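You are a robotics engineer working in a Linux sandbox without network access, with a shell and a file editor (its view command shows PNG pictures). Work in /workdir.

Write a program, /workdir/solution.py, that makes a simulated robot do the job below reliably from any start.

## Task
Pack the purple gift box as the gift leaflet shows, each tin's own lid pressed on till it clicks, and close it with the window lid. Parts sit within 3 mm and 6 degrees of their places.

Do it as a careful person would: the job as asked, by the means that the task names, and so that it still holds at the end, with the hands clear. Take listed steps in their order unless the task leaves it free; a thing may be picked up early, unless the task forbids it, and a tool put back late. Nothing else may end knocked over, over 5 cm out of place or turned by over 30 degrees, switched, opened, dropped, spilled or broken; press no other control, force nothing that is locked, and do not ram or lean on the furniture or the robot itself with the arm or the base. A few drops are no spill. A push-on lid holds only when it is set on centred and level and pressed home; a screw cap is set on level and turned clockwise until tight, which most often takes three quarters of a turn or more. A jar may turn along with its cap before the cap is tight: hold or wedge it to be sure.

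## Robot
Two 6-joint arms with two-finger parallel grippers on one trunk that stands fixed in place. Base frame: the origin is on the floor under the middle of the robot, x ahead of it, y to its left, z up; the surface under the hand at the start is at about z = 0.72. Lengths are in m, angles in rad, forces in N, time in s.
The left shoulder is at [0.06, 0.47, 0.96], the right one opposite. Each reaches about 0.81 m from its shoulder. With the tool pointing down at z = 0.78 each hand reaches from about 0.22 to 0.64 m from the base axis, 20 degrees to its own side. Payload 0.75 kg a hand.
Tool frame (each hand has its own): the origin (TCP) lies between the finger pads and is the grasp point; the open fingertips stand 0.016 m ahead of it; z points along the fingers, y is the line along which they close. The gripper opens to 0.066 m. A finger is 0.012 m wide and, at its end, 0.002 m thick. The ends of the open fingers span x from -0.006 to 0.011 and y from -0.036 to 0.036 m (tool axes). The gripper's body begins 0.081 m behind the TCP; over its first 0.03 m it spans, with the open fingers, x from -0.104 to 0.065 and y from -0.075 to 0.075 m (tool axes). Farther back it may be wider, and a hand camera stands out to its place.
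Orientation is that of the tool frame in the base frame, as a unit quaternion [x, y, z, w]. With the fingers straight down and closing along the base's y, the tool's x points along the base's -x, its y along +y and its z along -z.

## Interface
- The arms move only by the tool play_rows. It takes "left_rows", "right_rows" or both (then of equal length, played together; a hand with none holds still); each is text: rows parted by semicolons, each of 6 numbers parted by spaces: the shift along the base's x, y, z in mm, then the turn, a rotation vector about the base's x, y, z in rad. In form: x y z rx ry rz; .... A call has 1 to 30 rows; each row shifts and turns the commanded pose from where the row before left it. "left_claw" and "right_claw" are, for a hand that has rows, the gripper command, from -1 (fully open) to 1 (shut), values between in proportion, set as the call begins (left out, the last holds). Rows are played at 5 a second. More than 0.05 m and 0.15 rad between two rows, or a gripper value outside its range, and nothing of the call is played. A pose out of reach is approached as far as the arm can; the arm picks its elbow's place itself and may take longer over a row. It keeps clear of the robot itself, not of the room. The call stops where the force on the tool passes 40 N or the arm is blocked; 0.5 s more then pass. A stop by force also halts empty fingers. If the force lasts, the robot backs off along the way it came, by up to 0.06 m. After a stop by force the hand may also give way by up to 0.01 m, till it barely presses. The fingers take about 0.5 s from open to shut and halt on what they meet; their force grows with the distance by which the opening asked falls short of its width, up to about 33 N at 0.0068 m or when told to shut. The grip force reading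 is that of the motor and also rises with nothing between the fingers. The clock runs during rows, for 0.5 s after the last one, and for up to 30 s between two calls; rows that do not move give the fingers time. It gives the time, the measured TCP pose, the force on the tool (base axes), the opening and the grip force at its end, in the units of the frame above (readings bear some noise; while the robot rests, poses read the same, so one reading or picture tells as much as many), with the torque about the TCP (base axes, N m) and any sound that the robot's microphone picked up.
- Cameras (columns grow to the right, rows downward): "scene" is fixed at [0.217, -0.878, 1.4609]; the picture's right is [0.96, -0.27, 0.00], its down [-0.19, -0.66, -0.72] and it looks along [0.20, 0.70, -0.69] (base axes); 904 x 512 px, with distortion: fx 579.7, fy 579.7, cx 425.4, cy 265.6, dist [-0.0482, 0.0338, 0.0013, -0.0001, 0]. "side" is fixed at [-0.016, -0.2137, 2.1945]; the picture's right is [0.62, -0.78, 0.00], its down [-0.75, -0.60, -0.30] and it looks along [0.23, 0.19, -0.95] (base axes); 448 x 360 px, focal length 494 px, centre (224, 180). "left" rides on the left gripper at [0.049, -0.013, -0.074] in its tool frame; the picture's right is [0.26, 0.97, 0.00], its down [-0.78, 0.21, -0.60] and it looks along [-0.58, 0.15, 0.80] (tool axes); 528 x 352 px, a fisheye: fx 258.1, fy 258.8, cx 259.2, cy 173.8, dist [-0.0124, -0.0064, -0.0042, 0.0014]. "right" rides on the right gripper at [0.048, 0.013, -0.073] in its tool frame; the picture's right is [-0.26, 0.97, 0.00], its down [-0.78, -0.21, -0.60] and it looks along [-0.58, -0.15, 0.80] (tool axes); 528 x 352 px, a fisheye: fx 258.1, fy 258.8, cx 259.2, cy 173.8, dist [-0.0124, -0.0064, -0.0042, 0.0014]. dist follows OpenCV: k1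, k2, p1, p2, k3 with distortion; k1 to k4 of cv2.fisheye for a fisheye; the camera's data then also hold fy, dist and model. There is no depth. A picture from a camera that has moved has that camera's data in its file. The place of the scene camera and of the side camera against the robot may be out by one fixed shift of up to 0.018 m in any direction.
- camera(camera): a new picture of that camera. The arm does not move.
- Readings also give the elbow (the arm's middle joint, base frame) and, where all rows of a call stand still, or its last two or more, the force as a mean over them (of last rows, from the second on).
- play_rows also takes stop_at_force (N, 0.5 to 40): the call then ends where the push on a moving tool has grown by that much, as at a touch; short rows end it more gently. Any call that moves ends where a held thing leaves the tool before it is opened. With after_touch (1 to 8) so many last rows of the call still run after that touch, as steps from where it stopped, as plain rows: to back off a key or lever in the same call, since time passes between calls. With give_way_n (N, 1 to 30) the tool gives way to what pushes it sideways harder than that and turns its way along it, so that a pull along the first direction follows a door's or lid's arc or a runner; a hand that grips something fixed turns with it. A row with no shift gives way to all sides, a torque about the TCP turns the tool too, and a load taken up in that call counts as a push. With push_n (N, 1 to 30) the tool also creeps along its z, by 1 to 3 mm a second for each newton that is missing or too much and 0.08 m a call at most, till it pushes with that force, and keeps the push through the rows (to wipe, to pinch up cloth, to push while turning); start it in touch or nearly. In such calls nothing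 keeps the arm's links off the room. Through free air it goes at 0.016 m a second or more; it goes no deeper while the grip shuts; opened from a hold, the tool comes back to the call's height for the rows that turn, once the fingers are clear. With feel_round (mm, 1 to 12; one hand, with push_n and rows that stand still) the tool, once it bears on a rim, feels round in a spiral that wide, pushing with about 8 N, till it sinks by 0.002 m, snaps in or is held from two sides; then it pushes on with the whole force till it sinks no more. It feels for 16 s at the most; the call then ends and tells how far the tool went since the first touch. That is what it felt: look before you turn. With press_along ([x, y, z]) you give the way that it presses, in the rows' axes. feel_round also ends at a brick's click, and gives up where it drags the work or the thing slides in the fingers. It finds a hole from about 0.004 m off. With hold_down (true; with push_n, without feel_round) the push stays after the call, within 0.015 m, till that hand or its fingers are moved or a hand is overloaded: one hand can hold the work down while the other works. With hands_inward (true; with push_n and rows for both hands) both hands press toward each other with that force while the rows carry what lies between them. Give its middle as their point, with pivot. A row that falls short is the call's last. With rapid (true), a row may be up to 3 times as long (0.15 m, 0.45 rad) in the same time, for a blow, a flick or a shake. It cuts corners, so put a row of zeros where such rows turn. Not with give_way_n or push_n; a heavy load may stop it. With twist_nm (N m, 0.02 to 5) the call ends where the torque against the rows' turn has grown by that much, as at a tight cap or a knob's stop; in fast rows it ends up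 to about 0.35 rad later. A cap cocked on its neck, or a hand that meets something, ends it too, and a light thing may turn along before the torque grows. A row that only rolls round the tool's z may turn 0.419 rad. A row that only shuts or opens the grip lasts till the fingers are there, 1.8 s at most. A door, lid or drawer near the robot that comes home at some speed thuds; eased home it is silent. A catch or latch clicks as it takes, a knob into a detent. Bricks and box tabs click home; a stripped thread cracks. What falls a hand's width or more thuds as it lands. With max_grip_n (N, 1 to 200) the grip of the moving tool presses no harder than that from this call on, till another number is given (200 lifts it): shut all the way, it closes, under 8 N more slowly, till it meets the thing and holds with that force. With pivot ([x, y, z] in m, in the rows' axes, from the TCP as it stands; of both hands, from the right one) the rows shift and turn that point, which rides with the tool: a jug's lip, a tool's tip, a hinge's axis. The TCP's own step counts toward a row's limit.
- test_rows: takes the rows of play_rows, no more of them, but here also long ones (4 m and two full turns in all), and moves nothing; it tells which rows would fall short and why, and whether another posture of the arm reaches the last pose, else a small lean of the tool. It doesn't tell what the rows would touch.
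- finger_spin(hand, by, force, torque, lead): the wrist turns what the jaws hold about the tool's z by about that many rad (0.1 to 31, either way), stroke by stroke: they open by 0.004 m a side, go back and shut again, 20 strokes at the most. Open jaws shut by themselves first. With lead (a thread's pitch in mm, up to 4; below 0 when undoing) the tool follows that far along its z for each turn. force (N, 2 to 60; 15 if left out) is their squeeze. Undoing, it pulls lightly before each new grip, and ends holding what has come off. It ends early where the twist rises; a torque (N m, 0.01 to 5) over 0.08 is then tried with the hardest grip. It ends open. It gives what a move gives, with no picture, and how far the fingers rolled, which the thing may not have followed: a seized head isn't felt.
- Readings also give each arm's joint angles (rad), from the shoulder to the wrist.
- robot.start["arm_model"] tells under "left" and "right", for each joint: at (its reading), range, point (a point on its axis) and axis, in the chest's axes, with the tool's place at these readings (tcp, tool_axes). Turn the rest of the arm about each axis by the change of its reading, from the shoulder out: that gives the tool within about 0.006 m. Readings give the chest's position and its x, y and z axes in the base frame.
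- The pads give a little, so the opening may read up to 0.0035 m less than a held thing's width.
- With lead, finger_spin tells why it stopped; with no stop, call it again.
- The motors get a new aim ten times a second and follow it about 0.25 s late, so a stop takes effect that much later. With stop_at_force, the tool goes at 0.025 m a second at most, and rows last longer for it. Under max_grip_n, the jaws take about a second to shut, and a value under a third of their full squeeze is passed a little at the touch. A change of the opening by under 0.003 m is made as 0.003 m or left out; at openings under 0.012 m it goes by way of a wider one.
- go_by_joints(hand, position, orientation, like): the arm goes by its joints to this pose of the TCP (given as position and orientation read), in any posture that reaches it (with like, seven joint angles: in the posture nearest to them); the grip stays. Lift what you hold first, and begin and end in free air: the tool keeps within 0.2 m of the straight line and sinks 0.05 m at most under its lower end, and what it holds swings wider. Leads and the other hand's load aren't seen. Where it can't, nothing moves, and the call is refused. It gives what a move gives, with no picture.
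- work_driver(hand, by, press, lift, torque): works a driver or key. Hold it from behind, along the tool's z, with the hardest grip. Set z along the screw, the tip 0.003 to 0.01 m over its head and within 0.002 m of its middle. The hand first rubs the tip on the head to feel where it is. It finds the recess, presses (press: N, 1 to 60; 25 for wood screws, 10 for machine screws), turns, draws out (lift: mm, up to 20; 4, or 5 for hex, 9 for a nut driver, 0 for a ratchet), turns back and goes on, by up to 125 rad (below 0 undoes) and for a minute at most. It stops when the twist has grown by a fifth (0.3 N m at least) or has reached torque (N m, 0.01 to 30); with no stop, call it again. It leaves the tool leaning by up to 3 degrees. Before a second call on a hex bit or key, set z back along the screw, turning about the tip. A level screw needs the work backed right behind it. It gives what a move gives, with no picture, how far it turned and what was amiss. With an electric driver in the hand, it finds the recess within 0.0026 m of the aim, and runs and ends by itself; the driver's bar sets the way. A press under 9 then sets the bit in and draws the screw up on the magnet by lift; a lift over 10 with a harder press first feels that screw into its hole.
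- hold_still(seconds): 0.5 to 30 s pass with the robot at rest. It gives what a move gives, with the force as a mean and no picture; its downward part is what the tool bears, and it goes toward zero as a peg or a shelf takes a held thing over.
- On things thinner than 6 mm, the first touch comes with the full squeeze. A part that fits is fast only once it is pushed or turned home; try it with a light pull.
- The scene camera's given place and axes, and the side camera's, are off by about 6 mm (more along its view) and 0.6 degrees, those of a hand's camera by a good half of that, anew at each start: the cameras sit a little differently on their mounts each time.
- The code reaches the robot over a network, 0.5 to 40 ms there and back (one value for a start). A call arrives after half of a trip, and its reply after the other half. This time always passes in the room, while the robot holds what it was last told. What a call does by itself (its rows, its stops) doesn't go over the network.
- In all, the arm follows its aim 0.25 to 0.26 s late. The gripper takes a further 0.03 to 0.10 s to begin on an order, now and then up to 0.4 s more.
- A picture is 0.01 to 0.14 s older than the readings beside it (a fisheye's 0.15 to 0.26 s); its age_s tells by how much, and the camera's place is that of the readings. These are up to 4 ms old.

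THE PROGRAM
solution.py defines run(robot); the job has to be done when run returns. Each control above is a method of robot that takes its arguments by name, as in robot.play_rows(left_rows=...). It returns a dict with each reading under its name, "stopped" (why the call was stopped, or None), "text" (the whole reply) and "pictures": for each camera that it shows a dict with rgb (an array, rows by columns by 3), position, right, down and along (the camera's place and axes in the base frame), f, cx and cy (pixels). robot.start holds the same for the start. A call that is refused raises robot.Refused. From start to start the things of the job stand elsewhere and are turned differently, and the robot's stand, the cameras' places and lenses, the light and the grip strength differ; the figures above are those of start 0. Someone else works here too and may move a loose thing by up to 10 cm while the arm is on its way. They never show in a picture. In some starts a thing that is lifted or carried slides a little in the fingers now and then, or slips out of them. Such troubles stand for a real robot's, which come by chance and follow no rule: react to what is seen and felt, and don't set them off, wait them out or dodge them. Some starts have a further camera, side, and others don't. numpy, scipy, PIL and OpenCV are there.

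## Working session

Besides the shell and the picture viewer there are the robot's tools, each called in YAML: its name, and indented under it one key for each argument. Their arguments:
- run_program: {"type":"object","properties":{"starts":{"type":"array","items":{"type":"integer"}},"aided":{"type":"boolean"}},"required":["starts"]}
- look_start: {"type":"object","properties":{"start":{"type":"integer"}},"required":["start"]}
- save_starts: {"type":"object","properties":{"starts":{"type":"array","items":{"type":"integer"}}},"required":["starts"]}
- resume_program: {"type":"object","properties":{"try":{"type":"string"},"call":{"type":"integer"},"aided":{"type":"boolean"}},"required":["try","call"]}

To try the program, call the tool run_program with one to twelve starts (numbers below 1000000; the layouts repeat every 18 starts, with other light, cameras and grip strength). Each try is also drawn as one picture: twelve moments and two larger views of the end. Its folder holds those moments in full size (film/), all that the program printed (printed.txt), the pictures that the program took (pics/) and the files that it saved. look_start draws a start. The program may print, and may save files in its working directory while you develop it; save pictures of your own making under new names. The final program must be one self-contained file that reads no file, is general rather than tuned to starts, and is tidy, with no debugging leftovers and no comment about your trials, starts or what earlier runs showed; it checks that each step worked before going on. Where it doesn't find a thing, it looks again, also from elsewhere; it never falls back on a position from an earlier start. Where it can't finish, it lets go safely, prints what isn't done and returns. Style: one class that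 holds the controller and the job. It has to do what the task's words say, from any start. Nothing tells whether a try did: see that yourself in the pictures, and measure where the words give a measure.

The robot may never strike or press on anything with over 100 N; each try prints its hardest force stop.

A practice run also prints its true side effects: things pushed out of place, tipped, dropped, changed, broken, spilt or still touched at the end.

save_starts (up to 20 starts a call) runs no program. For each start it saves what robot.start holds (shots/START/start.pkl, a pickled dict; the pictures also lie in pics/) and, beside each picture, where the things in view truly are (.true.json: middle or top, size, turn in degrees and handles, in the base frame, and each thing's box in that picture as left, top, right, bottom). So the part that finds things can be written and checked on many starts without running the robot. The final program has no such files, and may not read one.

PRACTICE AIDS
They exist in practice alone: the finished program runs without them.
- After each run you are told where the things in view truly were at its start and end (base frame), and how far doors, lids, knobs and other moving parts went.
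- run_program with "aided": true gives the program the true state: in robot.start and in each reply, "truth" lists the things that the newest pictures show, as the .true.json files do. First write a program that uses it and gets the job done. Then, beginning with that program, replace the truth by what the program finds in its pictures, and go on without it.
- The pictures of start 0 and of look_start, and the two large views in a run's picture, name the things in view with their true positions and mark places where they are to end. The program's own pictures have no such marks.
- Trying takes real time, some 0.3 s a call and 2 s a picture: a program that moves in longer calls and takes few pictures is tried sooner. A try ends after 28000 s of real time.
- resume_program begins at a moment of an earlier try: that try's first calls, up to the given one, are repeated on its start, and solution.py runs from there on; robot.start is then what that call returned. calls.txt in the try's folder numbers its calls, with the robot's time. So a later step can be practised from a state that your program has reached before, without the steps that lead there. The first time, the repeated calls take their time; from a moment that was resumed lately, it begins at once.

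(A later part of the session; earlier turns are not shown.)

```bash
cd /workdir && cat src/g_handle.py src/i_job.py
```

```text
    # ---------------------------------------------------------------- handling the parts

    def lose(self, part, spot):
        """Forgets a part's pose, so that it is looked for about the spot."""
        part.update(pose=None, seat=None, last=np.array(spot[:3]))

    def approach(self, hand, part, yaw, lean):
        """Goes over a part and measures it from close by; True if it stands as planned for."""
        shape = part["shape"]
        self.use(hand)
        self.grip(hand, self.gape(shape), rows=1)
        self.travel(hand, lifted(self.grasp_pose(shape, part["pose"], yaw, lean), shape.height - shape.tips + 0.02))
        pose, score = self.measure_part(self.look(hand), shape, part["pose"][:3, 3], 0.02)
        self.note("seen", difference(pose, part["pose"]) * 1000, "foot %.1f tilt %.2f score %.2f" % (
            (pose[2, 3] - TABLE) * 1000, tilt_of(pose), score))
        self.mark(shape, pose)
        if score < 0.28:
            self.lose(part, part["pose"][:3, 3])
            raise RuntimeError("the %s isn't where it was" % part["name"])
        change, part["pose"] = difference(pose, part["pose"]), pose
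        in_reach = self.slack(hand, self.grasp_pose(shape, pose, yaw, lean)) > -0.003
        return in_reach and np.linalg.norm(change[:2]) < 0.006 and np.linalg.norm(change[3:]) < 0.12

    def take(self, hand, part, yaw, lean):
        """Grips a part and lifts it."""
        shape, pose = part["shape"], part["pose"]
        above = shape.height - shape.tips
        grasp = self.grasp_pose(shape, pose, yaw, lean)
        part["tried"].append(yaw)
        self.move(hand, lifted(grasp, above + 0.004), 0.01)
        self.move(hand, grasp, 0.005, learn=False)
        self.note("at grasp", difference(self.tool(hand), grasp) * 1000, self.reading[hand + "_force"])
        width = self.grip(hand, 0, shape.grip, 6)
        self.note("width %.1f" % (width * 1000))
        if not -0.008 < width - 2 * shape.radius < 0.003:
            self.lose(part, pose[:3, 3])
            raise RuntimeError("the fingers missed the %s" % part["name"])
        held = inverse(self.tool(hand)) @ pose
        held = frame(turn(np.cross(held[:3, 2], held[:3, 2] * [1, 0, 1])) @ held[:3, :3], held[:3, 3] * [1, 0, 1])
        self.load = dict(part=part, held=held)
        self.check_load(hand, 0.12)
        self.move(hand, lifted(self.tool(hand), 0.02))

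    def check_load(self, hand, doubt=0.08):
        """Measures how the part sits in the fingers; gives the picture."""
        shape, view = self.load["part"]["shape"], self.look(hand)
        if view["opening"] < 2 * shape.radius - 0.008:
            raise RuntimeError("the %s has slipped out" % self.load["part"]["name"])
        held, score = self.measure_held(view, shape, self.load["held"], doubt)
        self.note("  held", difference(held, self.load["held"]) * 1000, "%.2f" % score)
        self.mark(shape, view["tool"] @ held)
        self.load["held"] = held
        return view

    def bring(self, hand, target, height):
        """Carries the held part to a height over a target; gives the part's pose at the target."""
        part, held = self.load["part"], self.load["held"]
        cost, pose = self.plan_release(hand, part, held, target)
        self.note("release %.2f" % cost)
        if cost > 2.5:
            raise RuntimeError("the %s can't be brought to its place in this grasp" % part["name"])
        self.travel(hand, lifted(pose @ inverse(held), height))
        return pose

    def let_go(self, hand, pose):
        """Opens the fingers a little and draws them back till they are above all that is near."""
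        part, self.load = self.load["part"], None
        part["pose"] = pose
        self.grip(hand, 2 * part["shape"].radius + 0.005, rows=4)
        tool = self.tool(hand)
        height = self.skyline(hand, tool, tool) + TIP + 0.025 - tool[2, 3]
        self.move(hand, self.drawn_in(hand, frame(tool[:3, :3], tool[:3, 3] + height * tool[:3, 2] / tool[2, 2])))

    def set_down(self, hand, spot):
        """Puts the held part on a free spot."""
        pose = self.bring(hand, spot, 0.018)
        self.check_load(hand)
        self.move(hand, lifted(pose @ inverse(self.load["held"]), 0.005), 0.005)
        self.sink(hand, 0.015)
        self.let_go(hand, spot)

    def hover(self, hand, seat, height):
        """Holds the part over its seat and measures both it and the box; gives the tool's pose for seating it."""
        tallest = max([part["seat"][2, 3] + part["shape"].height for part in self.packed()], default=0)
        level = max(height, tallest + 0.006 - seat[2, 3])
        for _ in range(5):
            pose = self.bring(hand, self.box @ seat, level)
            view = self.check_load(hand)
            box = self.refit_box(view)
            if box is None:
                self.revisit_box(hand)
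                continue
            goal = frame(pose[:3, :3], (box @ seat)[:3, 3]) @ inverse(self.load["held"])
            change, level = difference(lifted(goal, height), view["tool"]), height
            if np.linalg.norm(change[:2]) < 0.008 and change[2] > -0.012 and np.linalg.norm(change[3:]) < 0.1:
                return goal
        raise RuntimeError("the %s can't be held steady over its place" % self.load["part"]["name"])

    def insert(self, hand):
        """Lowers the held part into its seat, lets go once it is past the rim, and makes sure that it sits."""
        part = self.load["part"]
        shape = part["shape"]
        seat, rim = self.seat_for(part)
        entry = 0.005 if shape is LID else 0.0025
        for _ in range(3):
            goal = self.hover(hand, seat, rim + 0.022)
            self.move(hand, lifted(goal, rim + 0.011), 0.004)
            self.move(hand, lifted(goal, rim + 0.003), 0.003, learn=False)
            self.note("  -1", difference(self.tool(hand), lifted(goal, rim)) * 1000, self.reading[hand + "_force"])
            self.sink(hand, rim + 0.008, lifted(goal, rim - entry - 0.001))
            self.check_load(hand, 0.02)
            pose = inverse(self.box @ seat) @ self.tool(hand) @ self.load["held"]
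            depth = rim - pose[2, 3] - shape.radius * max(0, tilt_of(pose) - 0.03)
            self.note("  depth %.1f" % (depth * 1000), pose[:3, 3] * 1000, "%.2f" % tilt_of(pose))
            if depth > entry:
                break
            self.move(hand, lifted(self.tool(hand), 0.015), 0.005)
        self.let_go(hand, self.box @ seat)
        self.check_seat(hand, part, seat, rim)

    def check_seat(self, hand, part, seat, rim):
        """Looks at a part from two sides; counts it as packed if it sits level and all the way down."""
        sights = []
        for roll in (0.0, -1.3 * np.sign(self.joints(hand)[5])):
            if roll:
                self.follow(hand, [self.joints(hand) + roll * np.eye(6)[5]], rest=1, **{hand + "_claw": -1.0})
            view = self.look(hand)
            box = self.refit_box(view)
            sights.append((view, self.box if box is None else box))
        misfit, pose = self.measure_seated(sights, part, seat, rim)
        self.mark(part["shape"], self.box @ pose)
        self.note("SEAT", part["name"], "%.2f" % misfit, "%.2f" % self.detail[0], self.detail[1:], self.really(part, seat))
        if misfit > 0.06:
            part["pose"] = self.box @ pose
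            raise RuntimeError("the %s doesn't sit in its place" % part["name"])
        part["seat"] = seat @ flat(*np.clip((pose - seat)[:2, 3] / 2, -0.0005, 0.0005), 0)
        self.move_box(self.box)

    def press(self, part):
        """Presses a lid home with the shut fingers, till it clicks."""
        top = apply(part["pose"], LID.height * UP)
        obstacles, hull, options = self.obstacles(self.stack(part)), self.hull(0), []
        for hand in HANDS:
            for lean in LEANS:
                axes = attitude(self.bearing(hand, top), lean)
                tool = frame(axes, top - TIP * axes[:, 2] + 0.006 * np.sin(abs(lean)) * UP)
                cost = self.hindrance(hand, tool, hull, obstacles) + abs(lean) + 0.3 * (hand != self.working)
                options.append((cost, len(options), hand, tool))
        cost, _, hand, tool = min(options)
        if cost > 2.5:
            raise RuntimeError("the %s is out of reach" % part["name"])
        self.use(hand)
        self.grip(hand, 0, rows=1)
        self.travel(hand, lifted(tool, 0.025))
        if self.refit_box(self.look(hand)) is None:
            raise RuntimeError("the box isn't where it was")
        tool = nudged(tool, np.r_[apply(part["pose"], LID.height * UP) - top, 0, 0, 0])
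        self.move(hand, lifted(tool, 0.007), 0.005)
        lead = self.aim[hand] - self.joints(hand)
        aim, clicks, force = self.tool(hand), self.clicks, np.zeros(3)
        while self.clicks == clicks and np.linalg.norm(force) < 35 and aim[2, 3] > tool[2, 3] - 0.05:
            drift = difference(self.tool(hand), tool)
            if force[2] > 18 and drift[2] > 0.0065:
                break
            aim = nudged(aim, np.r_[-0.4 * drift[:2], -np.clip((37 - force[2]) / 5000, 0.001, 0.003), 0, 0, 0])
            self.play(hand, [self.joints_for(hand, aim) + lead])
            force = np.array(self.reading[hand + "_force"])
            self.note("   press %.1f" % ((tool[2, 3] - aim[2, 3]) * 1000), difference(self.tool(hand), tool)[:3] * 1000, force)
        self.move(hand, lifted(tool, 0.04), 0.01)
        part["pressed"] = self.clicks > clicks
        if not part["pressed"]:
            part["seat"] = None
            raise RuntimeError("the %s didn't click" % part["name"])

    def station_box(self):
        """Slides the box by its wall to where the arms can do the next steps well."""
        for _ in range(2):
            goal = self.plan_station()
            if goal is None:
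                return
            hand, pinch = self.plan_pinch(goal)
            self.use(hand)
            self.grip(hand, 0.016, rows=1)
            self.travel(hand, lifted(self.box @ pinch, 0.04))
            box = self.refit_box(self.look(hand))
            if box is None:
                raise RuntimeError("the box isn't where it was")
            self.move(hand, lifted(box @ pinch, 0.012), 0.01)
            self.move(hand, box @ pinch, 0.004, learn=False)
            self.note("pinch at", difference(self.tool(hand), box @ pinch) * 1000, self.reading[hand + "_force"])
            self.grip(hand, 0, 25, 6)
            self.note("pinched", self.reading[hand + "_opening"])
            pinch, step = inverse(self.box) @ self.tool(hand), difference(goal, self.box)
            way = [lifted(nudged(self.box, step * share) @ pinch, 0.0015) for share in np.linspace(0.1, 1, 10)]
            self.follow(hand, [self.joints_for(hand, pose) for pose in way], 0.01, 1, learn=False)
            self.move_box(self.tool(hand) @ inverse(pinch))
            self.grip(hand, 0.016, rows=4)
            self.rise(hand, TABLE + 0.09)
            self.grip(hand, OPEN, rows=1)
            self.revisit_box(hand)
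            self.note("dragged", difference(self.box, goal) * 1000)
    # ---------------------------------------------------------------- the job

    def survey(self):
        """Calibrates both arms on the box, and finds the parts, the window lid and the free ground."""
        self.ground = None
        for part in self.parts:
            part["pose"] = None
        for hand in HANDS:
            self.rebase(hand, self.home(hand))
            self.look(hand)
        views = []
        for hand in HANDS[::-1]:
            self.use(hand)
            if self.box is None:
                self.find_box(hand)
            else:
                self.revisit_box(hand)
            self.calibrate(hand)
            views += self.scan(hand)
        for view in views:
            view["tool"], view["pose"] = self.camera_pose(view)
        self.search_cover(views)
        if self.cover is None:
            raise RuntimeError("the window lid is not to be seen")
        self.map_ground(views)
        self.locate(views)
        self.sort_metals(views + self.find_missing())

    def find_missing(self):
        """Looks for the parts whose place isn't known, about where they were last and then all over; gives the pictures."""
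        views = []
        for part in self.parts:
            if part["pose"] is None and "last" in part:
                views += self.look_about(part["last"])
                self.locate(views, (*part["last"][:2], 0.18, 0.18))
        for hand in sorted(HANDS, key=lambda hand: hand != self.working):
            if any(part["pose"] is None for part in self.parts):
                self.use(hand)
                views += self.scan(hand)
                self.locate(views)
        for part in self.parts:
            if part["pose"] is None:
                raise RuntimeError("the %s is not to be seen" % part["name"])
        return views

    def pack(self, part):
        """Brings one part to its place, by way of a free spot where one grasp won't do."""
        self.find_missing()
        if part["seat"] is None:
            alike = [other for other in self.parts if other["name"] == part["name"] and other["seat"] is None]
            target = self.box @ self.seat_for(part)[0]
            nearest = min(alike, key=lambda other: np.linalg.norm((other["pose"] - target)[:2, 3]))
            part["pose"], nearest["pose"] = nearest["pose"], part["pose"]
        looks = 0
        while part["seat"] is None:
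            looks += 1
            if looks > 10:
                raise RuntimeError("the %s can't be brought to the box" % part["name"])
            self.review_station(part)
            hand, yaw, lean, spot = self.plan_part(part)
            if self.approach(hand, part, yaw, lean) or looks % 3 == 0:
                self.take(hand, part, yaw, lean)
                if spot is None:
                    self.insert(hand)
                else:
                    self.set_down(hand, spot)
        if part["shape"] is LID and not part["pressed"]:
            self.press(part)

    def review_station(self, part):
        """Thinks about the box's place again when the cups are done with or the box has been moved."""
        stage = part["shape"] in (CUP, REFILL)
        if self.station is None or self.station[0] != stage or np.linalg.norm((self.box - self.station[1])[:2, 3]) > 0.025:
            self.station_box()
            self.station = (stage, self.box)

    def inspect(self):
        """Looks over the packed box from two sides; gives the parts that don't sit in their places."""
        hand = self.nearest_hand(self.box[:3, 3])
        self.use(hand)
        self.grip(hand, OPEN, rows=1)
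        sights, amiss = [], []
        for swing in (-1.3, 1.3):
            self.travel(hand, self.viewpoint(hand, self.box[:3, 3], 0.2, swing, (-0.15, 0.0, 0.15)))
            view = self.look(hand)
            box = self.refit_box(view)
            if box is None:
                raise RuntimeError("the box isn't where it was")
            sights.append((view, box))
        for part in {part["pocket"]: part for part in self.packed()}.values():
            misfit, pose = self.measure_seated(sights, part, *self.seat_for(part))
            self.note("INSPECT", part["name"], "%.2f" % misfit, "%.2f" % self.detail[0], self.detail[1:])
            if misfit > 0.1:
                part.update(pose=self.box @ pose, seat=None)
                amiss.append(part)
        return amiss

    def free_hand(self):
        """Gets the working hand clear of everything, and empty."""
        hand = self.working
        part, tool = self.load and self.load["part"], self.tool(hand)
        if self.load and self.reading[hand + "_opening"] < (2 * part["shape"].radius - 0.008 if part else RIBBON):
            if part:
                self.lose(part, tool[:3, 3])
            else:
                self.cover = flat(*tool[:2, 3], self.cover[2, 3], yaw_of(tool @ self.load["held"]))
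            self.load = None
        if not self.load:
            self.grip(hand, self.reading[hand + "_opening"] + 0.008)
        self.rise(hand, self.skyline(hand, tool, tool) + self.hang(tool) + 0.03)
        self.rebase(hand)
        if self.holds_cover():
            self.put_cover_back(hand)
        elif self.load:
            spots = self.free_spots(part, [hand]) + [part["pose"]]
            self.set_down(hand, min(spots, key=lambda spot: self.plan_release(hand, part, self.load["held"], spot)[0]))
        self.grip(hand, OPEN, rows=1)

    def persist(self, step, *arguments):
        """Does a step; after a mishap, frees the hand, finds the box again and tries anew."""
        for attempt in range(ATTEMPTS):
            try:
                if attempt and self.working:
                    self.free_hand()
                    if self.ground is not None and not self.box_is_covered():
                        self.revisit_box(self.nearest_hand(self.box[:3, 3]))
                return step(*arguments)
            except self.mishaps as mishap:
                self.note("MISHAP", mishap)
                print("Mishap:", mishap)
                last = mishap
        raise RuntimeError(last)

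    def stand_down(self):
        """Puts down what is still held and parks the arms."""
        for _ in range(3):
            try:
                if self.load:
                    self.free_hand()
                return self.use(None)
            except self.mishaps as mishap:
                print("Mishap:", mishap)

    def work(self):
        try:
            self.persist(self.survey)
            todo = self.parts
            for _ in range(3):
                for part in todo:
                    self.persist(self.pack, part)
                todo = todo and self.persist(self.inspect)
            if todo:
                raise RuntimeError("not all parts sit in their places")
            self.persist(self.close)
            print("The box is packed and closed.")
        except RuntimeError as mishap:
            left = [part["name"] for part in self.parts
                    if part["seat"] is None or (part["shape"] is LID and not part["pressed"])]
            print("Stopped: %s. Not done: %s." % (mishap, ", ".join(left + ["window lid"])))
        self.stand_down()
```

```bash
cd /workdir && cat src/h_cover.py src/z_dev.py src/xx.py
```

```text
    # ---------------------------------------------------------------- the window lid

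    def fit_cover(self, view, guesses, spread, reaches):
        """The window lid's pose in a picture, or None if it isn't near any of the guesses."""
        fits = [self.fit_edges(view, self.cover_edges, guess, firmness(spread, guess[:3, :3]), reaches) for guess in guesses]
        pose, _, fitting, seen = max(fits, key=lambda fit: fit[2])
        self.note("  cover", fitting, seen, difference(pose, guesses[0]) * 1000)
        self.mark(None, pose)
        return pose if fitting >= max(18, 0.45 * seen) else None

    def sight_cover(self):
        """Measures the window lid from above, after looking about for it if it has moved."""
        for _ in range(3):
            hand = self.nearest_hand(self.cover[:3, 3])
            self.use(hand)
            self.grip(hand, OPEN, rows=1)
            self.travel(hand, self.viewpoint(hand, self.cover[:3, 3], 0.22, leans=(-0.1, 0.05, 0.2, 0.35)))
            level = flat(*self.cover[:2, 3], TABLE + MAT + COVER[2], yaw_of(self.cover))
            guesses = [self.cover, level, lifted(level, 0.02), lifted(level, 0.04)]
            guesses += [nudged(level, np.r_[0.02 * UP, 0.18 * axis]) for axis in ring(8)]
            pose = self.fit_cover(self.look(hand), guesses, [0.02, 0.02, 0.01, 0.06, 0.06, 0.1], (14, 10, 7, 5, 3, 2, 2))
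            if pose is not None:
                self.cover = pose
                return
            self.search_cover(self.look_about(self.cover[:3, 3]))
        raise RuntimeError("the window lid is not to be seen")

    def box_is_covered(self):
        return self.cover is not None and np.linalg.norm((self.cover - self.box)[:2, 3]) < 0.16

    def plan_cover(self, hand, cover):
        """Cost, lean and sides of the best hold on the knot that takes the window lid from a pose onto the box."""
        closed, options = self.box @ flat(0, 0, FLANGE[2] + COVER[2]), []
        for lean in KNOT_LEANS:
            (taking, here), (leaving, there) = self.knot_cost(hand, cover, lean), self.knot_cost(hand, closed, lean)
            options.append((taking + leaving + lean, lean, here, there))
        return min(options)

    def pull_cover(self, hand):
        """Hooks the shut fingers behind the bow and draws the window lid within reach."""
        away = self.cover[:3, 1] * [1, 1, 0]
        away *= np.sign(away @ (self.cover[:3, 3] - self.links[hand]["shoulder"]))
        options = []
        for length in np.arange(0.03, 0.14, 0.01):
            goal = nudged(self.cover, np.r_[-length * away, 0, 0, 0])
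            outline = apply(goal, rectangle(*COVER[:2])[0])
            if beyond(self.box, FLANGE, outline).min() > 0.01 and self.ground_at(outline)[:, 1].min() > 0:
                options.append((self.plan_cover(hand, goal)[0] + 2 * length, length))
        cost, length = min(options, default=(9, 0))
        for lean in np.arange(0.2, 0.95, 0.05):
            axes = attitude(np.arctan2(away[1], away[0]), lean)
            hook = frame(axes, self.cover[:3, 3] + (0.019 + 0.012 * lean) * away + 0.011 * UP - TIP * axes[:, 2])
            if min(self.slack(hand, hook), self.slack(hand, lifted(hook, 0.04))) > 0.003:
                break
        self.note("pull", cost, length, lean, self.slack(hand, hook))
        if cost > 3 or self.slack(hand, hook) < 0:
            raise RuntimeError("the window lid is out of reach")
        self.grip(hand, 0, rows=1)
        self.travel(hand, lifted(hook, 0.035))
        self.move(hand, lifted(hook, 0.02), 0.008)
        self.move(hand, hook, 0.005)
        self.move(hand, nudged(hook, np.r_[-(length + 0.005) * away, 0, 0, 0]), 0.008, learn=False)
        self.move(hand, nudged(self.tool(hand), np.r_[0.015 * away + 0.04 * UP, 0, 0, 0]))
        self.cover = nudged(self.cover, np.r_[-length * away, 0, 0, 0])
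        self.grip(hand, OPEN, rows=1)

    def check_cover(self, hand):
        """Measures how the window lid sits in the fingers; gives the picture, with the lid's walls and bow blanked."""
        view = self.look(hand)
        if view["opening"] < RIBBON:
            raise RuntimeError("the window lid has slipped out")
        known = view["tool"] @ self.load["held"]
        for swings in ([0], [-0.2, -0.1, 0.1, 0.2]):
            guesses = [known @ frame(turn([0, swing, 0]), [-0.011 * swing, 0, 0]) for swing in swings]
            pose = self.fit_cover(view, guesses, [0.003, 0.002, 0.002, 0.02, 0.04, 0.03], (8, 6, 4, 3, 2, 2))
            if pose is not None:
                self.load["held"] = inverse(view["tool"]) @ pose
                break
        pose, corners = view["tool"] @ self.load["held"], np.array([[-1, -1, 1], [1, -1, 1], [1, 1, 1], [-1, 1, 1]])
        walls = np.ones_like(view["free"])
        blank(walls, pixels(view, apply(pose, polygon(corners * (np.array(COVER) - 0.004) * [1, 1, -1], 20))), 1)
        view["free"] *= 1 - walls
        blank(view["free"], pixels(view, apply(pose, polygon(corners * [0.042, RIBBON, 0.02]))))
        blank(view["free"], pixels(view, apply(pose, polygon(corners * [COVER[0], RIBBON, 0]))))
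        return view

    def take_cover(self, hand, grasp):
        self.grip(hand, 0.04, rows=1)
        self.travel(hand, lifted(self.cover @ grasp, 0.04))
        pose = self.fit_cover(self.look(hand), [self.cover], [0.003, 0.003, 0.002, 0.01, 0.01, 0.02], (7, 5, 3, 2, 2))
        if pose is None:
            raise RuntimeError("the window lid isn't where it was")
        self.cover = pose
        self.move(hand, lifted(pose @ grasp, 0.02), 0.01)
        self.move(hand, pose @ grasp, 0.004, learn=False)
        width = self.grip(hand, 0, 30, 6)
        self.note("knot", width, difference(self.tool(hand), pose @ grasp) * 1000)
        if abs(width - 2 * RIBBON) > 0.006:
            raise RuntimeError("the fingers missed the bow")
        self.load = dict(part=None, held=inverse(self.tool(hand)) @ pose)
        self.check_cover(hand)
        self.move(hand, self.drawn_in(hand, lifted(self.tool(hand), 0.06)), 0.01)
        self.check_cover(hand)

    def release_cover(self, hand):
        self.cover, self.load = self.tool(hand) @ self.load["held"], None
        self.grip(hand, 0.04, rows=4)
        self.move(hand, self.drawn_in(hand, lifted(self.tool(hand), 0.05)))

    def lower_cover(self, hand, seat):
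        """Brings the held window lid over the box, clear of the leaflet, and lets it down over the walls."""
        tool = self.tool(hand)
        inward = min(0, self.box[0, 3] + 0.02 - (tool @ self.load["held"])[0, 3])
        if inward < -0.01 and self.slack(hand, nudged(tool, np.r_[inward, np.zeros(5)])) > 0:
            self.move(hand, nudged(tool, np.r_[inward, np.zeros(5)]), 0.02)
        self.travel(hand, self.drawn_in(hand, lifted(self.box @ seat @ inverse(self.load["held"]), 0.06)))
        box = self.refit_box(self.check_cover(hand))
        if box is None:
            raise RuntimeError("the box isn't where it was")
        self.move(hand, lifted(box @ seat @ inverse(self.load["held"]), 0.05), 0.006)
        for _ in range(4):
            self.move(hand, lifted(box @ seat @ inverse(self.load["held"]), 0.032), 0.005)
            again = self.refit_box(self.check_cover(hand))
            box = box if again is None else again
            goal = box @ seat @ inverse(self.load["held"])
            self.move(hand, lifted(goal, 0.025), 0.003)
            self.move(hand, lifted(goal, 0.019), 0.003, learn=False)
            self.note("  at 19", difference(self.tool(hand), lifted(goal, 0.019)) * 1000)
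            self.sink(hand, 0.026, lifted(goal, 0.005))
            self.check_cover(hand)
            error = difference(self.tool(hand) @ self.load["held"], box @ seat)
            self.note("  down", error * 1000)
            if error[2] < 0.005 and np.linalg.norm(error[3:5]) < 0.06:
                return
        raise RuntimeError("the window lid doesn't go down over the box")

    def put_cover_back(self, hand):
        goal = self.cover_rest @ inverse(self.load["held"])
        options = [goal, self.cover_rest @ flat(0, 0, 0, np.pi) @ inverse(self.load["held"])]
        goal = max(options, key=lambda goal: min(self.slack(hand, goal), 0.001))
        self.travel(hand, self.drawn_in(hand, lifted(goal, 0.04)))
        self.move(hand, lifted(goal, 0.008), 0.006)
        self.sink(hand, 0.02)
        self.release_cover(hand)

    def is_closed(self):
        """Whether the window lid, as last measured, sits level on the box's flange."""
        error = difference(self.cover, self.box @ flat(0, 0, FLANGE[2] + COVER[2]))
        turned = wrap(yaw_of(self.cover) - yaw_of(self.box), np.pi)
        self.note("closed?", error[:3] * 1000, tilt_of(self.cover), turned)
        return np.linalg.norm(error[:2]) < 0.015 and error[2] < 0.005 and tilt_of(self.cover) < 0.05 and abs(turned) < 0.12

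    def close(self):
        """Puts the window lid on the box."""
        for _ in range(5):
            self.sight_cover()
            if self.is_closed():
                return
            if not self.box_is_covered():
                self.cover_rest = flat(*self.cover[:3, 3], yaw_of(self.cover))
                self.station_box()
            (cost, lean, here, there), hand = min((self.plan_cover(hand, self.cover), hand) for hand in HANDS)
            self.note("cover plan", cost, lean, here, there, hand)
            if cost > 2.5:
                hand = min(HANDS, key=lambda hand: self.distance(hand, self.cover[:3, 3]))
                self.use(hand)
                self.pull_cover(hand)
                continue
            self.use(hand)
            self.take_cover(hand, self.knot_grasp(here, lean))
            self.lower_cover(hand, flat(0, 0, FLANGE[2] + COVER[2], there - here))
            self.release_cover(hand)
        raise RuntimeError("the window lid doesn't sit on the box")

import pickle, time, traceback
np.set_printoptions(precision=1, suppress=True, linewidth=200)
class Dev(Packer):
    def __init__(s, robot):
        s.pics=[]; s.moves=[]; s.tag=''; s.truth=robot.start.get('truth'); s.lines=[]; s.t0=time.time()
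        super().__init__(robot)
    def note(s,*a):
        s.lines.append('[%.0f] '%s.reading['clock']+' '.join(str(x) for x in a))
    def mark(s,shape,pose): s.pics[-1].setdefault('marks',[]).append((None if shape is None else shape.edges,pose))
    def really(s,part,seat):
        if not s.truth or part['shape'] is LID: return ''
        key={'red':'cup','refill':'refill','blue':'match'}.get(part['name'].split()[0],part['name'].split()[0]); c=(s.box@seat)[:2,3]
        T=[t for t in s.truth if key in t['name'] and np.linalg.norm(c-t['centre'][:2])<0.035]
        return [(t['foot_top_z'][0],t['tilt']) for t in T]
    def look(s,camera):
        import sys
        rob=s.robot
        class W:
            def camera(_,camera):
                r=rob.camera(camera=camera); s.truth=r.get('truth'); return r
        s.robot=W()
        try: v=super().look(camera)
        finally: s.robot=rob
        f=sys._getframe(1); tag=f.f_code.co_name+'<'+f.f_back.f_code.co_name
        s.pics.append(dict({k:x for k,x in v.items() if k in('f','fy','cx','cy','dist','model','camera','pose','tool','joints','mount','opening')},jpg=cv2.imencode('.webp',v['rgb'],[cv2.IMWRITE_WEBP_QUALITY,101])[1],tag=tag,truth=s.truth,clock=s.reading['clock'],box=s.box,cover=s.cover,
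            load=s.load and (s.load['part'] and s.load['part']['name'],s.load['held']),parts=[(p['pose'],p['seat']) for p in s.parts]))
        s.note('pic',len(s.pics)-1,camera,tag)
        return v
    def play(s,hand,aims,**o):
        q0=s.joints(hand)
        try: super().play(hand,aims,**o)
        finally:
            s.moves.append((hand,q0,aims[-1],s.joints(hand),{k:v for k,v in s.reading.items() if k not in('truth','pictures','text')},o))
            t=s.reading['text']
            if s.reading['stopped'] or not t.startswith('clock') or 'heard' in s.reading: s.note('!!',s.reading['stopped'],[l for l in t.split('\n') if not l.startswith(('left_','right_','chest','clock')) and 'joints allow' not in l])
    def save(s):
        s.note('real %.0f'%(time.time()-s.t0))
        pickle.dump(dict(pics=s.pics,moves=s.moves,errors=s.errors,balance=s.balance,places=s.places,sightings=s.sightings,cov=s.covariance,links=s.links,ground=s.ground,scenery=s.scenery,start={k:v for k,v in s.robot.start.items() if k!='pictures'}),open('log.pkl','wb'))
        open('log.txt','w').write('\n'.join(s.lines)+'\n')
def run(robot):
    s=Dev(robot)
    try: job(s)
    except Exception: s.note(traceback.format_exc()); raise
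    finally: s.save()
def job(s): s.work()
```

```bash
cd /workdir && ls runs | tail -12 | tr '\n' ' '; for r in 019_start19 020_start34 020_start43 020_start40; do echo "== $r"; awk '/plan gold lid/{f=1} /INSPECT/{f=0} f' runs/$r/log.txt | grep -E "plan|sink|wrigg|depth|SEAT|MISHAP|  -1|snap" | cut -c1-110 | sed 's/^\[[0-9]*\] //' | head -48; done
```

```text
017_start26 017_start28 017_start30 017_start32 018_start18 018_start25 019_start19 019_start22 020_start29 020_start34 020_start40 020_start43 == 019_start19
plan gold lid 0.26 right yaw -0.36 lean 0.30 None [9.0, np.float64(0.26)]
  -1 [ 0.1 -1.2  1.8  2.2  2.2 -1. ] [2.4, 5.7, 2.5]
   sink 2.5: 2.5 1.6 [ 0.  -1.4  5.2]
   sink 5.0: 3.0 2.0 [ 0.7 -0.9  4.8]
   sink 7.5: 3.8 3.6 [ 0.7 -1.   4. ]
   wriggled
   sink 7.5: 8.5 0.4 [-0.9 -0.9 -0.8]
   sink 10.0: 8.5 0.0 [-0.2 -0.8 -0.7]
   sink 12.5: 8.7 3.4 [-0.1 -0.6 -0.9]
  held [  -2.6    0.5   -1.6    3.2 -269.6   -0.7] 0.72
  depth -3.0 [-1.6 -0.   7.2] 0.27
MISHAP the gold lid can't be brought to its place in this grasp
   sink 2.5: 2.5 0.1 False
   sink 5.0: 4.7 2.3 False
   sink 7.5: 5.4 6.8 False
plan gold lid 0.26 right yaw 1.83 lean 0.30 None [9.0, np.float64(0.26)]
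  box 36 59 [ -0.7  -0.2   0.9   1.1  -1.  -14.3]
  -1 [ 0.2  0.5  2.1  0.9 -0.1  0.1] [-1.3, -2.7, 3.6]
   sink 2.5: 2.1 -0.1 [-0.4  0.6  6. ]
   sink 5.0: 4.1 -1.2 [-0.5  0.7  4.1]
   sink 7.5: 4.7 -0.3 [-0.2  1.1  3.4]
   sink 10.0: 5.7 1.9 [0.1 1.5 2.5]
   sink 12.5: 11.3 0.7 [-0.2  0.9 -3.2]
   sink 15.0: 11.5 2.1 [ 0.1  1.2 -3.4]
   sink 17.5: 12.8 4.0 [ 0.3  1.8 -4.7]
  depth 10.1 [-2.4  0.4  0.9] 0.01
SEAT gold lid 0.00 0.62 (np.int64(0), array([-1.,  2.]), np.float64(159.0)) 
   press 5.0 [ 1.  -1.4  2.3] [ 3.4 -7.3 16.5]
!! None ['heard: snap']
plan black lid 0.05 right yaw 0.42 lean 0.00 None [9.0, np.float64(0.05)]
  -1 [-0.5  0.9  1.6  0.3  4.5 -2. ] [3.3, 4.9, 2.6]
   sink 2.5: 2.1 1.2 [-1.   0.3  5.5]
   sink 5.0: 2.9 1.6 [-1.   0.2  4.7]
   sink 7.5: 3.3 2.8 [-0.6  0.2  4.2]
   wriggled
   sink 7.5: 10.1 -1.8 [-1.2 -0.3 -2.5]
   sink 10.0: 10.1 0.2 [-1.3 -0.2 -2.5]
   sink 12.5: 10.4 1.2 [-1.5 -0.1 -2.8]
   sink 15.0: 10.5 3.5 [-1.1  0.5 -2.9]
  depth 9.3 [-0.3 -1.3  1.7] 0.01
  box 65 105 [ -2.   -0.5   1.5   0.8  -1.4 -10. ]
  box 68 114 [ 0.7  2.   1.  -1.5  1.2  2.1]
SEAT black lid 0.00 0.60 (np.int64(0), array([ 1., -1.]), np.float64(142.0)) 
!! None ['heard: snap']
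plan silver lid 0.00 right yaw 0.52 lean 0.00 None [9.0, np.float64(0.0)]
  held [ -1.1   0.3  -0.  -10.7   2.1   0.1] 0.71
  held [ -0.1   0.   -1.1  -4.2 -13.4   0.1] 0.75
  -1 [-0.4  0.4  2.   1.8  0.8 -3.6] [-2.7, -2.4, 3.5]
== 020_start34
plan gold lid 0.00 right yaw 0.23 lean 0.00 None [9.0, np.float64(0.0)]
  -1 [-1.7 -1.9  0.7 -1.8  5.1 -2.8] [4.3, 1.7, 2.9]
   sink 2.5: 2.5 -0.3 [-2.1 -1.8  4.2]
   sink 5.0: 3.3 2.8 [-2.  -2.   3.4]
   wriggled
   sink 5.0: 6.7 0.1 [-1.2  0.3  0. ]
   sink 7.5: 7.4 0.0 [-1.1  0.  -0.7]
   sink 10.0: 10.5 1.1 [-1.4 -0.2 -3.8]
   sink 12.5: 11.3 3.5 [-1.2  0.  -4.6]
   sink 15.0: 12.1 3.1 [-0.5  0.4 -5.4]
  depth 10.6 [ 0.6 -0.4  0.4] 0.01
SEAT gold lid 0.00 0.66 (np.int64(0), array([ 0., -1.]), np.float64(145.0)) 
!! None ['heard: snap']
plan black lid 0.18 right yaw 0.20 lean 0.30 None [9.0, np.float64(0.18)]
seen [ 0.2 -1.6  0.7  0.  -1.1 -0. ] foot 6.7 tilt 0.00 score 0.59
  -1 [-0.1 -0.6  4.9 -2.4 -1.2  0.6] [-6.8, -6.8, 3.0]
   sink 2.5: 2.0 1.0 [0.3 0.1 8.9]
   sink 5.0: 4.6 0.6 [ 0.2 -0.3  6.3]
   sink 7.5: 6.9 0.0 [ 0.5 -0.   4. ]
   sink 10.0: 9.0 1.4 [0.5 0.9 2. ]
   sink 12.5: 11.4 0.9 [ 0.7  0.8 -0.5]
   sink 15.0: 13.6 3.3 [ 0.8  1.1 -2.6]
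   sink 17.5: 13.9 3.1 [ 1.2  1.5 -3. ]
  depth 5.3 [-0.2 -1.   4.1] 0.09
SEAT black lid 0.00 0.60 (np.int64(0), array([ 0., -1.]), np.float64(161.0)) 
   press -1.0 [ 3.  -1.2  3.8] [6.  4.2 7.6]
!! None ['heard: snap']
plan silver lid 0.00 right yaw 0.19 lean 0.00 None [9.0, np.float64(0.0)]
  -1 [-0.4  2.   4.   1.3 -4.9  2.2] [3.4, 2.8, 4.3]
   sink 2.5: 2.0 -0.2 [-1.4  1.8  8.1]
   sink 5.0: 5.1 -1.1 [-1.5  1.6  4.9]
   sink 7.5: 5.8 -0.2 [-1.7  1.4  4.2]
   sink 10.0: 6.0 4.4 [-1.1  1.9  4. ]
   wriggled
   sink 10.0: 11.3 -0.5 [-1.4 -0.4 -1.3]
   sink 12.5: 13.4 0.2 [-1.8 -0.9 -3.4]
   sink 15.0: 15.0 0.2 [-1.7 -0.8 -5. ]
   sink 17.5: 15.1 1.9 [-1.2 -0.3 -5.1]
   sink 20.0: 15.2 7.5 [-1.1 -0.2 -5.2]
  depth 9.6 [1.  0.6 1.4] 0.00
SEAT silver lid 0.00 0.72 (np.int64(0), array([-1.,  0.]), np.float64(146.0)) 
!! None ['heard: snap']
== 020_start43
plan gold lid 0.00 right yaw 0.27 lean 0.00 None [9.0, np.float64(0.0)]
  box 65 99 [  1.3   0.3   0.5   1.4  -1.1 -13.7]
  -1 [ 1.2  0.3  3.7  4.9 -7.1 -0.3] [2.5, 3.0, 3.8]
   sink 2.5: 2.1 -0.9 [1.  0.4 7.6]
   sink 5.0: 5.1 0.1 [1.2 0.3 4.6]
   sink 7.5: 6.2 3.9 [1.  0.1 3.5]
   sink 10.0: 6.7 4.3 [1.1 0.4 3. ]
   wriggled
   sink 10.0: 13.3 0.1 [-2.3 -2.1 -3.6]
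   sink 12.5: 13.3 0.8 [-0.8 -1.  -3.6]
   sink 15.0: 13.5 2.6 [-0.6 -0.8 -3.8]
  depth 11.3 [-0.9  0.6 -0.3] 0.00
SEAT gold lid 0.00 0.66 (np.int64(0), array([ 0., -1.]), np.float64(144.0)) 
!! None ['heard: snap']
plan black lid 0.37 right yaw 0.20 lean 0.42 None [9.0, np.float64(0.37)]
  held [ -0.2  -0.    0.1  -1.4 -16.8   0.6] 0.57
  -1 [ 0.7  1.   4.7  3.3  1.7 -0.8] [1.9, 1.9, 4.4]
   sink 2.5: 3.1 -0.9 [0.7 0.7 7.5]
   sink 5.0: 4.9 -0.7 [1.  0.7 5.8]
   sink 7.5: 7.1 0.1 [0.8 0.4 3.6]
   sink 10.0: 9.9 2.5 [ 1.  -0.2  0.8]
   sink 12.5: 11.1 2.0 [ 1.3  0.2 -0.4]
   sink 15.0: 12.1 4.2 [ 1.5  0.1 -1.4]
  depth 4.1 [3.2 2.1 5.7] 0.07
  -1 [-0.1  0.2  3.2  3.2 -5.1 10.3] [1.6, 2.2, 3.5]
   sink 2.5: 2.5 -0.3 [0.  0.1 6.6]
   sink 5.0: 5.2 0.7 [-0.   0.1  4. ]
   sink 7.5: 6.3 1.3 [0.2 0.6 2.9]
   sink 10.0: 7.1 3.2 [0.7 0.8 2. ]
   wriggled
   sink 10.0: 9.4 3.2 [-0.9  0.8 -0.2]
   sink 12.5: 9.4 4.4 [-0.6  0.9 -0.3]
  depth 4.5 [ 3.7 -0.4  6.5] 0.01
  held [ -1.1  -2.2  -1.5   0.9 153.6  -0.3] 0.32
  -1 [ 0.2  0.   4.4 -0.2 -2.5  4. ] [2.4, 1.9, 3.5]
   sink 2.5: 2.8 -0.4 [ 0.2 -0.   7.6]
   sink 5.0: 4.4 1.4 [ 0.3 -0.2  6. ]
   sink 7.5: 7.4 0.6 [ 0.3 -0.5  3. ]
   sink 10.0: 8.7 2.5 [ 0.5 -0.4  1.7]
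   sink 12.5: 10.0 3.9 [-0.5  0.1  0.3]
   wriggled
   sink 12.5: 11.9 0.8 [ 1.6  0.8 -1.5]
   sink 15.0: 12.1 4.6 [ 2.   1.  -1.7]
  held [ 5.  -1.7  4.2  2.7  7.4 -1.1] 0.38
  depth 11.5 [-0.1  1.  -0.5] 0.00
SEAT black lid 0.04 0.32 (np.int64(11), array([-1.,  0.]), np.float64(165.0)) 
MISHAP the black lid didn't click
plan black lid 0.00 right yaw 0.72 lean 0.00 None [9.0, np.float64(0.0)]
== 020_start40
plan gold lid 0.09 right yaw 0.40 lean 0.15 None [9.0, np.float64(0.09)]
  -1 [ 0.3 -0.9  1.9 -7.6  1.7  2.1] [-3.5, -3.1, 3.7]
   sink 2.5: 3.1 0.2 [-0.1 -1.2  4.7]
   sink 5.0: 3.8 0.8 [ 0.7 -0.4  4.1]
   sink 7.5: 7.9 0.3 [ 0.6 -0.3  0. ]
   sink 10.0: 9.3 -0.9 [ 0.5 -0.5 -1.5]
   sink 12.5: 10.7 0.8 [ 0.8 -0.2 -2.8]
   sink 15.0: 11.8 3.3 [ 1.4  0.  -3.9]
  held [ -0.8  -1.2   0.   -0.4 -10.9   0. ] 0.60
  depth 9.4 [-2.8  0.6  1.6] 0.01
SEAT gold lid 0.00 0.69 (np.int64(0), array([-1.,  0.]), np.float64(158.0)) 
!! None ['heard: snap']
plan black lid 0.73 right yaw 0.26 lean 0.68 [ 490. -150.  720.] [9.0, 9.0, np.float64(1.61), np.float64
MISHAP the black lid isn't where it was
sight right 0.045 0.68 206 254 [ -0.4   0.2   0.2   1.  -15.6   9. ]
plan black lid 4.90 right yaw 0.00 lean 0.00 [ 445. -150.  720.] [9.0, 9.0, np.float64(5.78), np.float64
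MISHAP the black lid is out of reach
sight right 0.045 0.68 207 257 [  0.8   0.3   0.    7.  -13.1   2.5]
plan black lid 4.90 right yaw 0.00 lean 0.00 [ 445. -150.  720.] [9.0, 9.0, np.float64(5.78), np.float64
MISHAP the black lid is out of reach
plan black lid 4.90 right yaw 0.00 lean 0.00 [ 445. -150.  720.] [9.0, 9.0, np.float64(5.78), np.float64
MISHAP the black lid is out of reach
plan black lid 4.90 right yaw 0.00 lean 0.00 [ 445. -150.  720.] [9.0, 9.0, np.float64(5.78), np.float64
MISHAP the black lid is out of reach
plan black lid 4.90 right yaw 0.00 lean 0.00 [ 445. -150.  720.] [9.0, 9.0, np.float64(5.78), np.float64
MISHAP the black lid is out of reach
sight right 0.045 0.69 213 259 [ -0.    0.2   0.8   3.7 -15.7  -1.9]
plan black lid 4.90 right yaw 0.00 lean 0.00 [ 445. -150.  720.] [9.0, 9.0, np.float64(5.78), np.float64
MISHAP the black lid is out of reach
```

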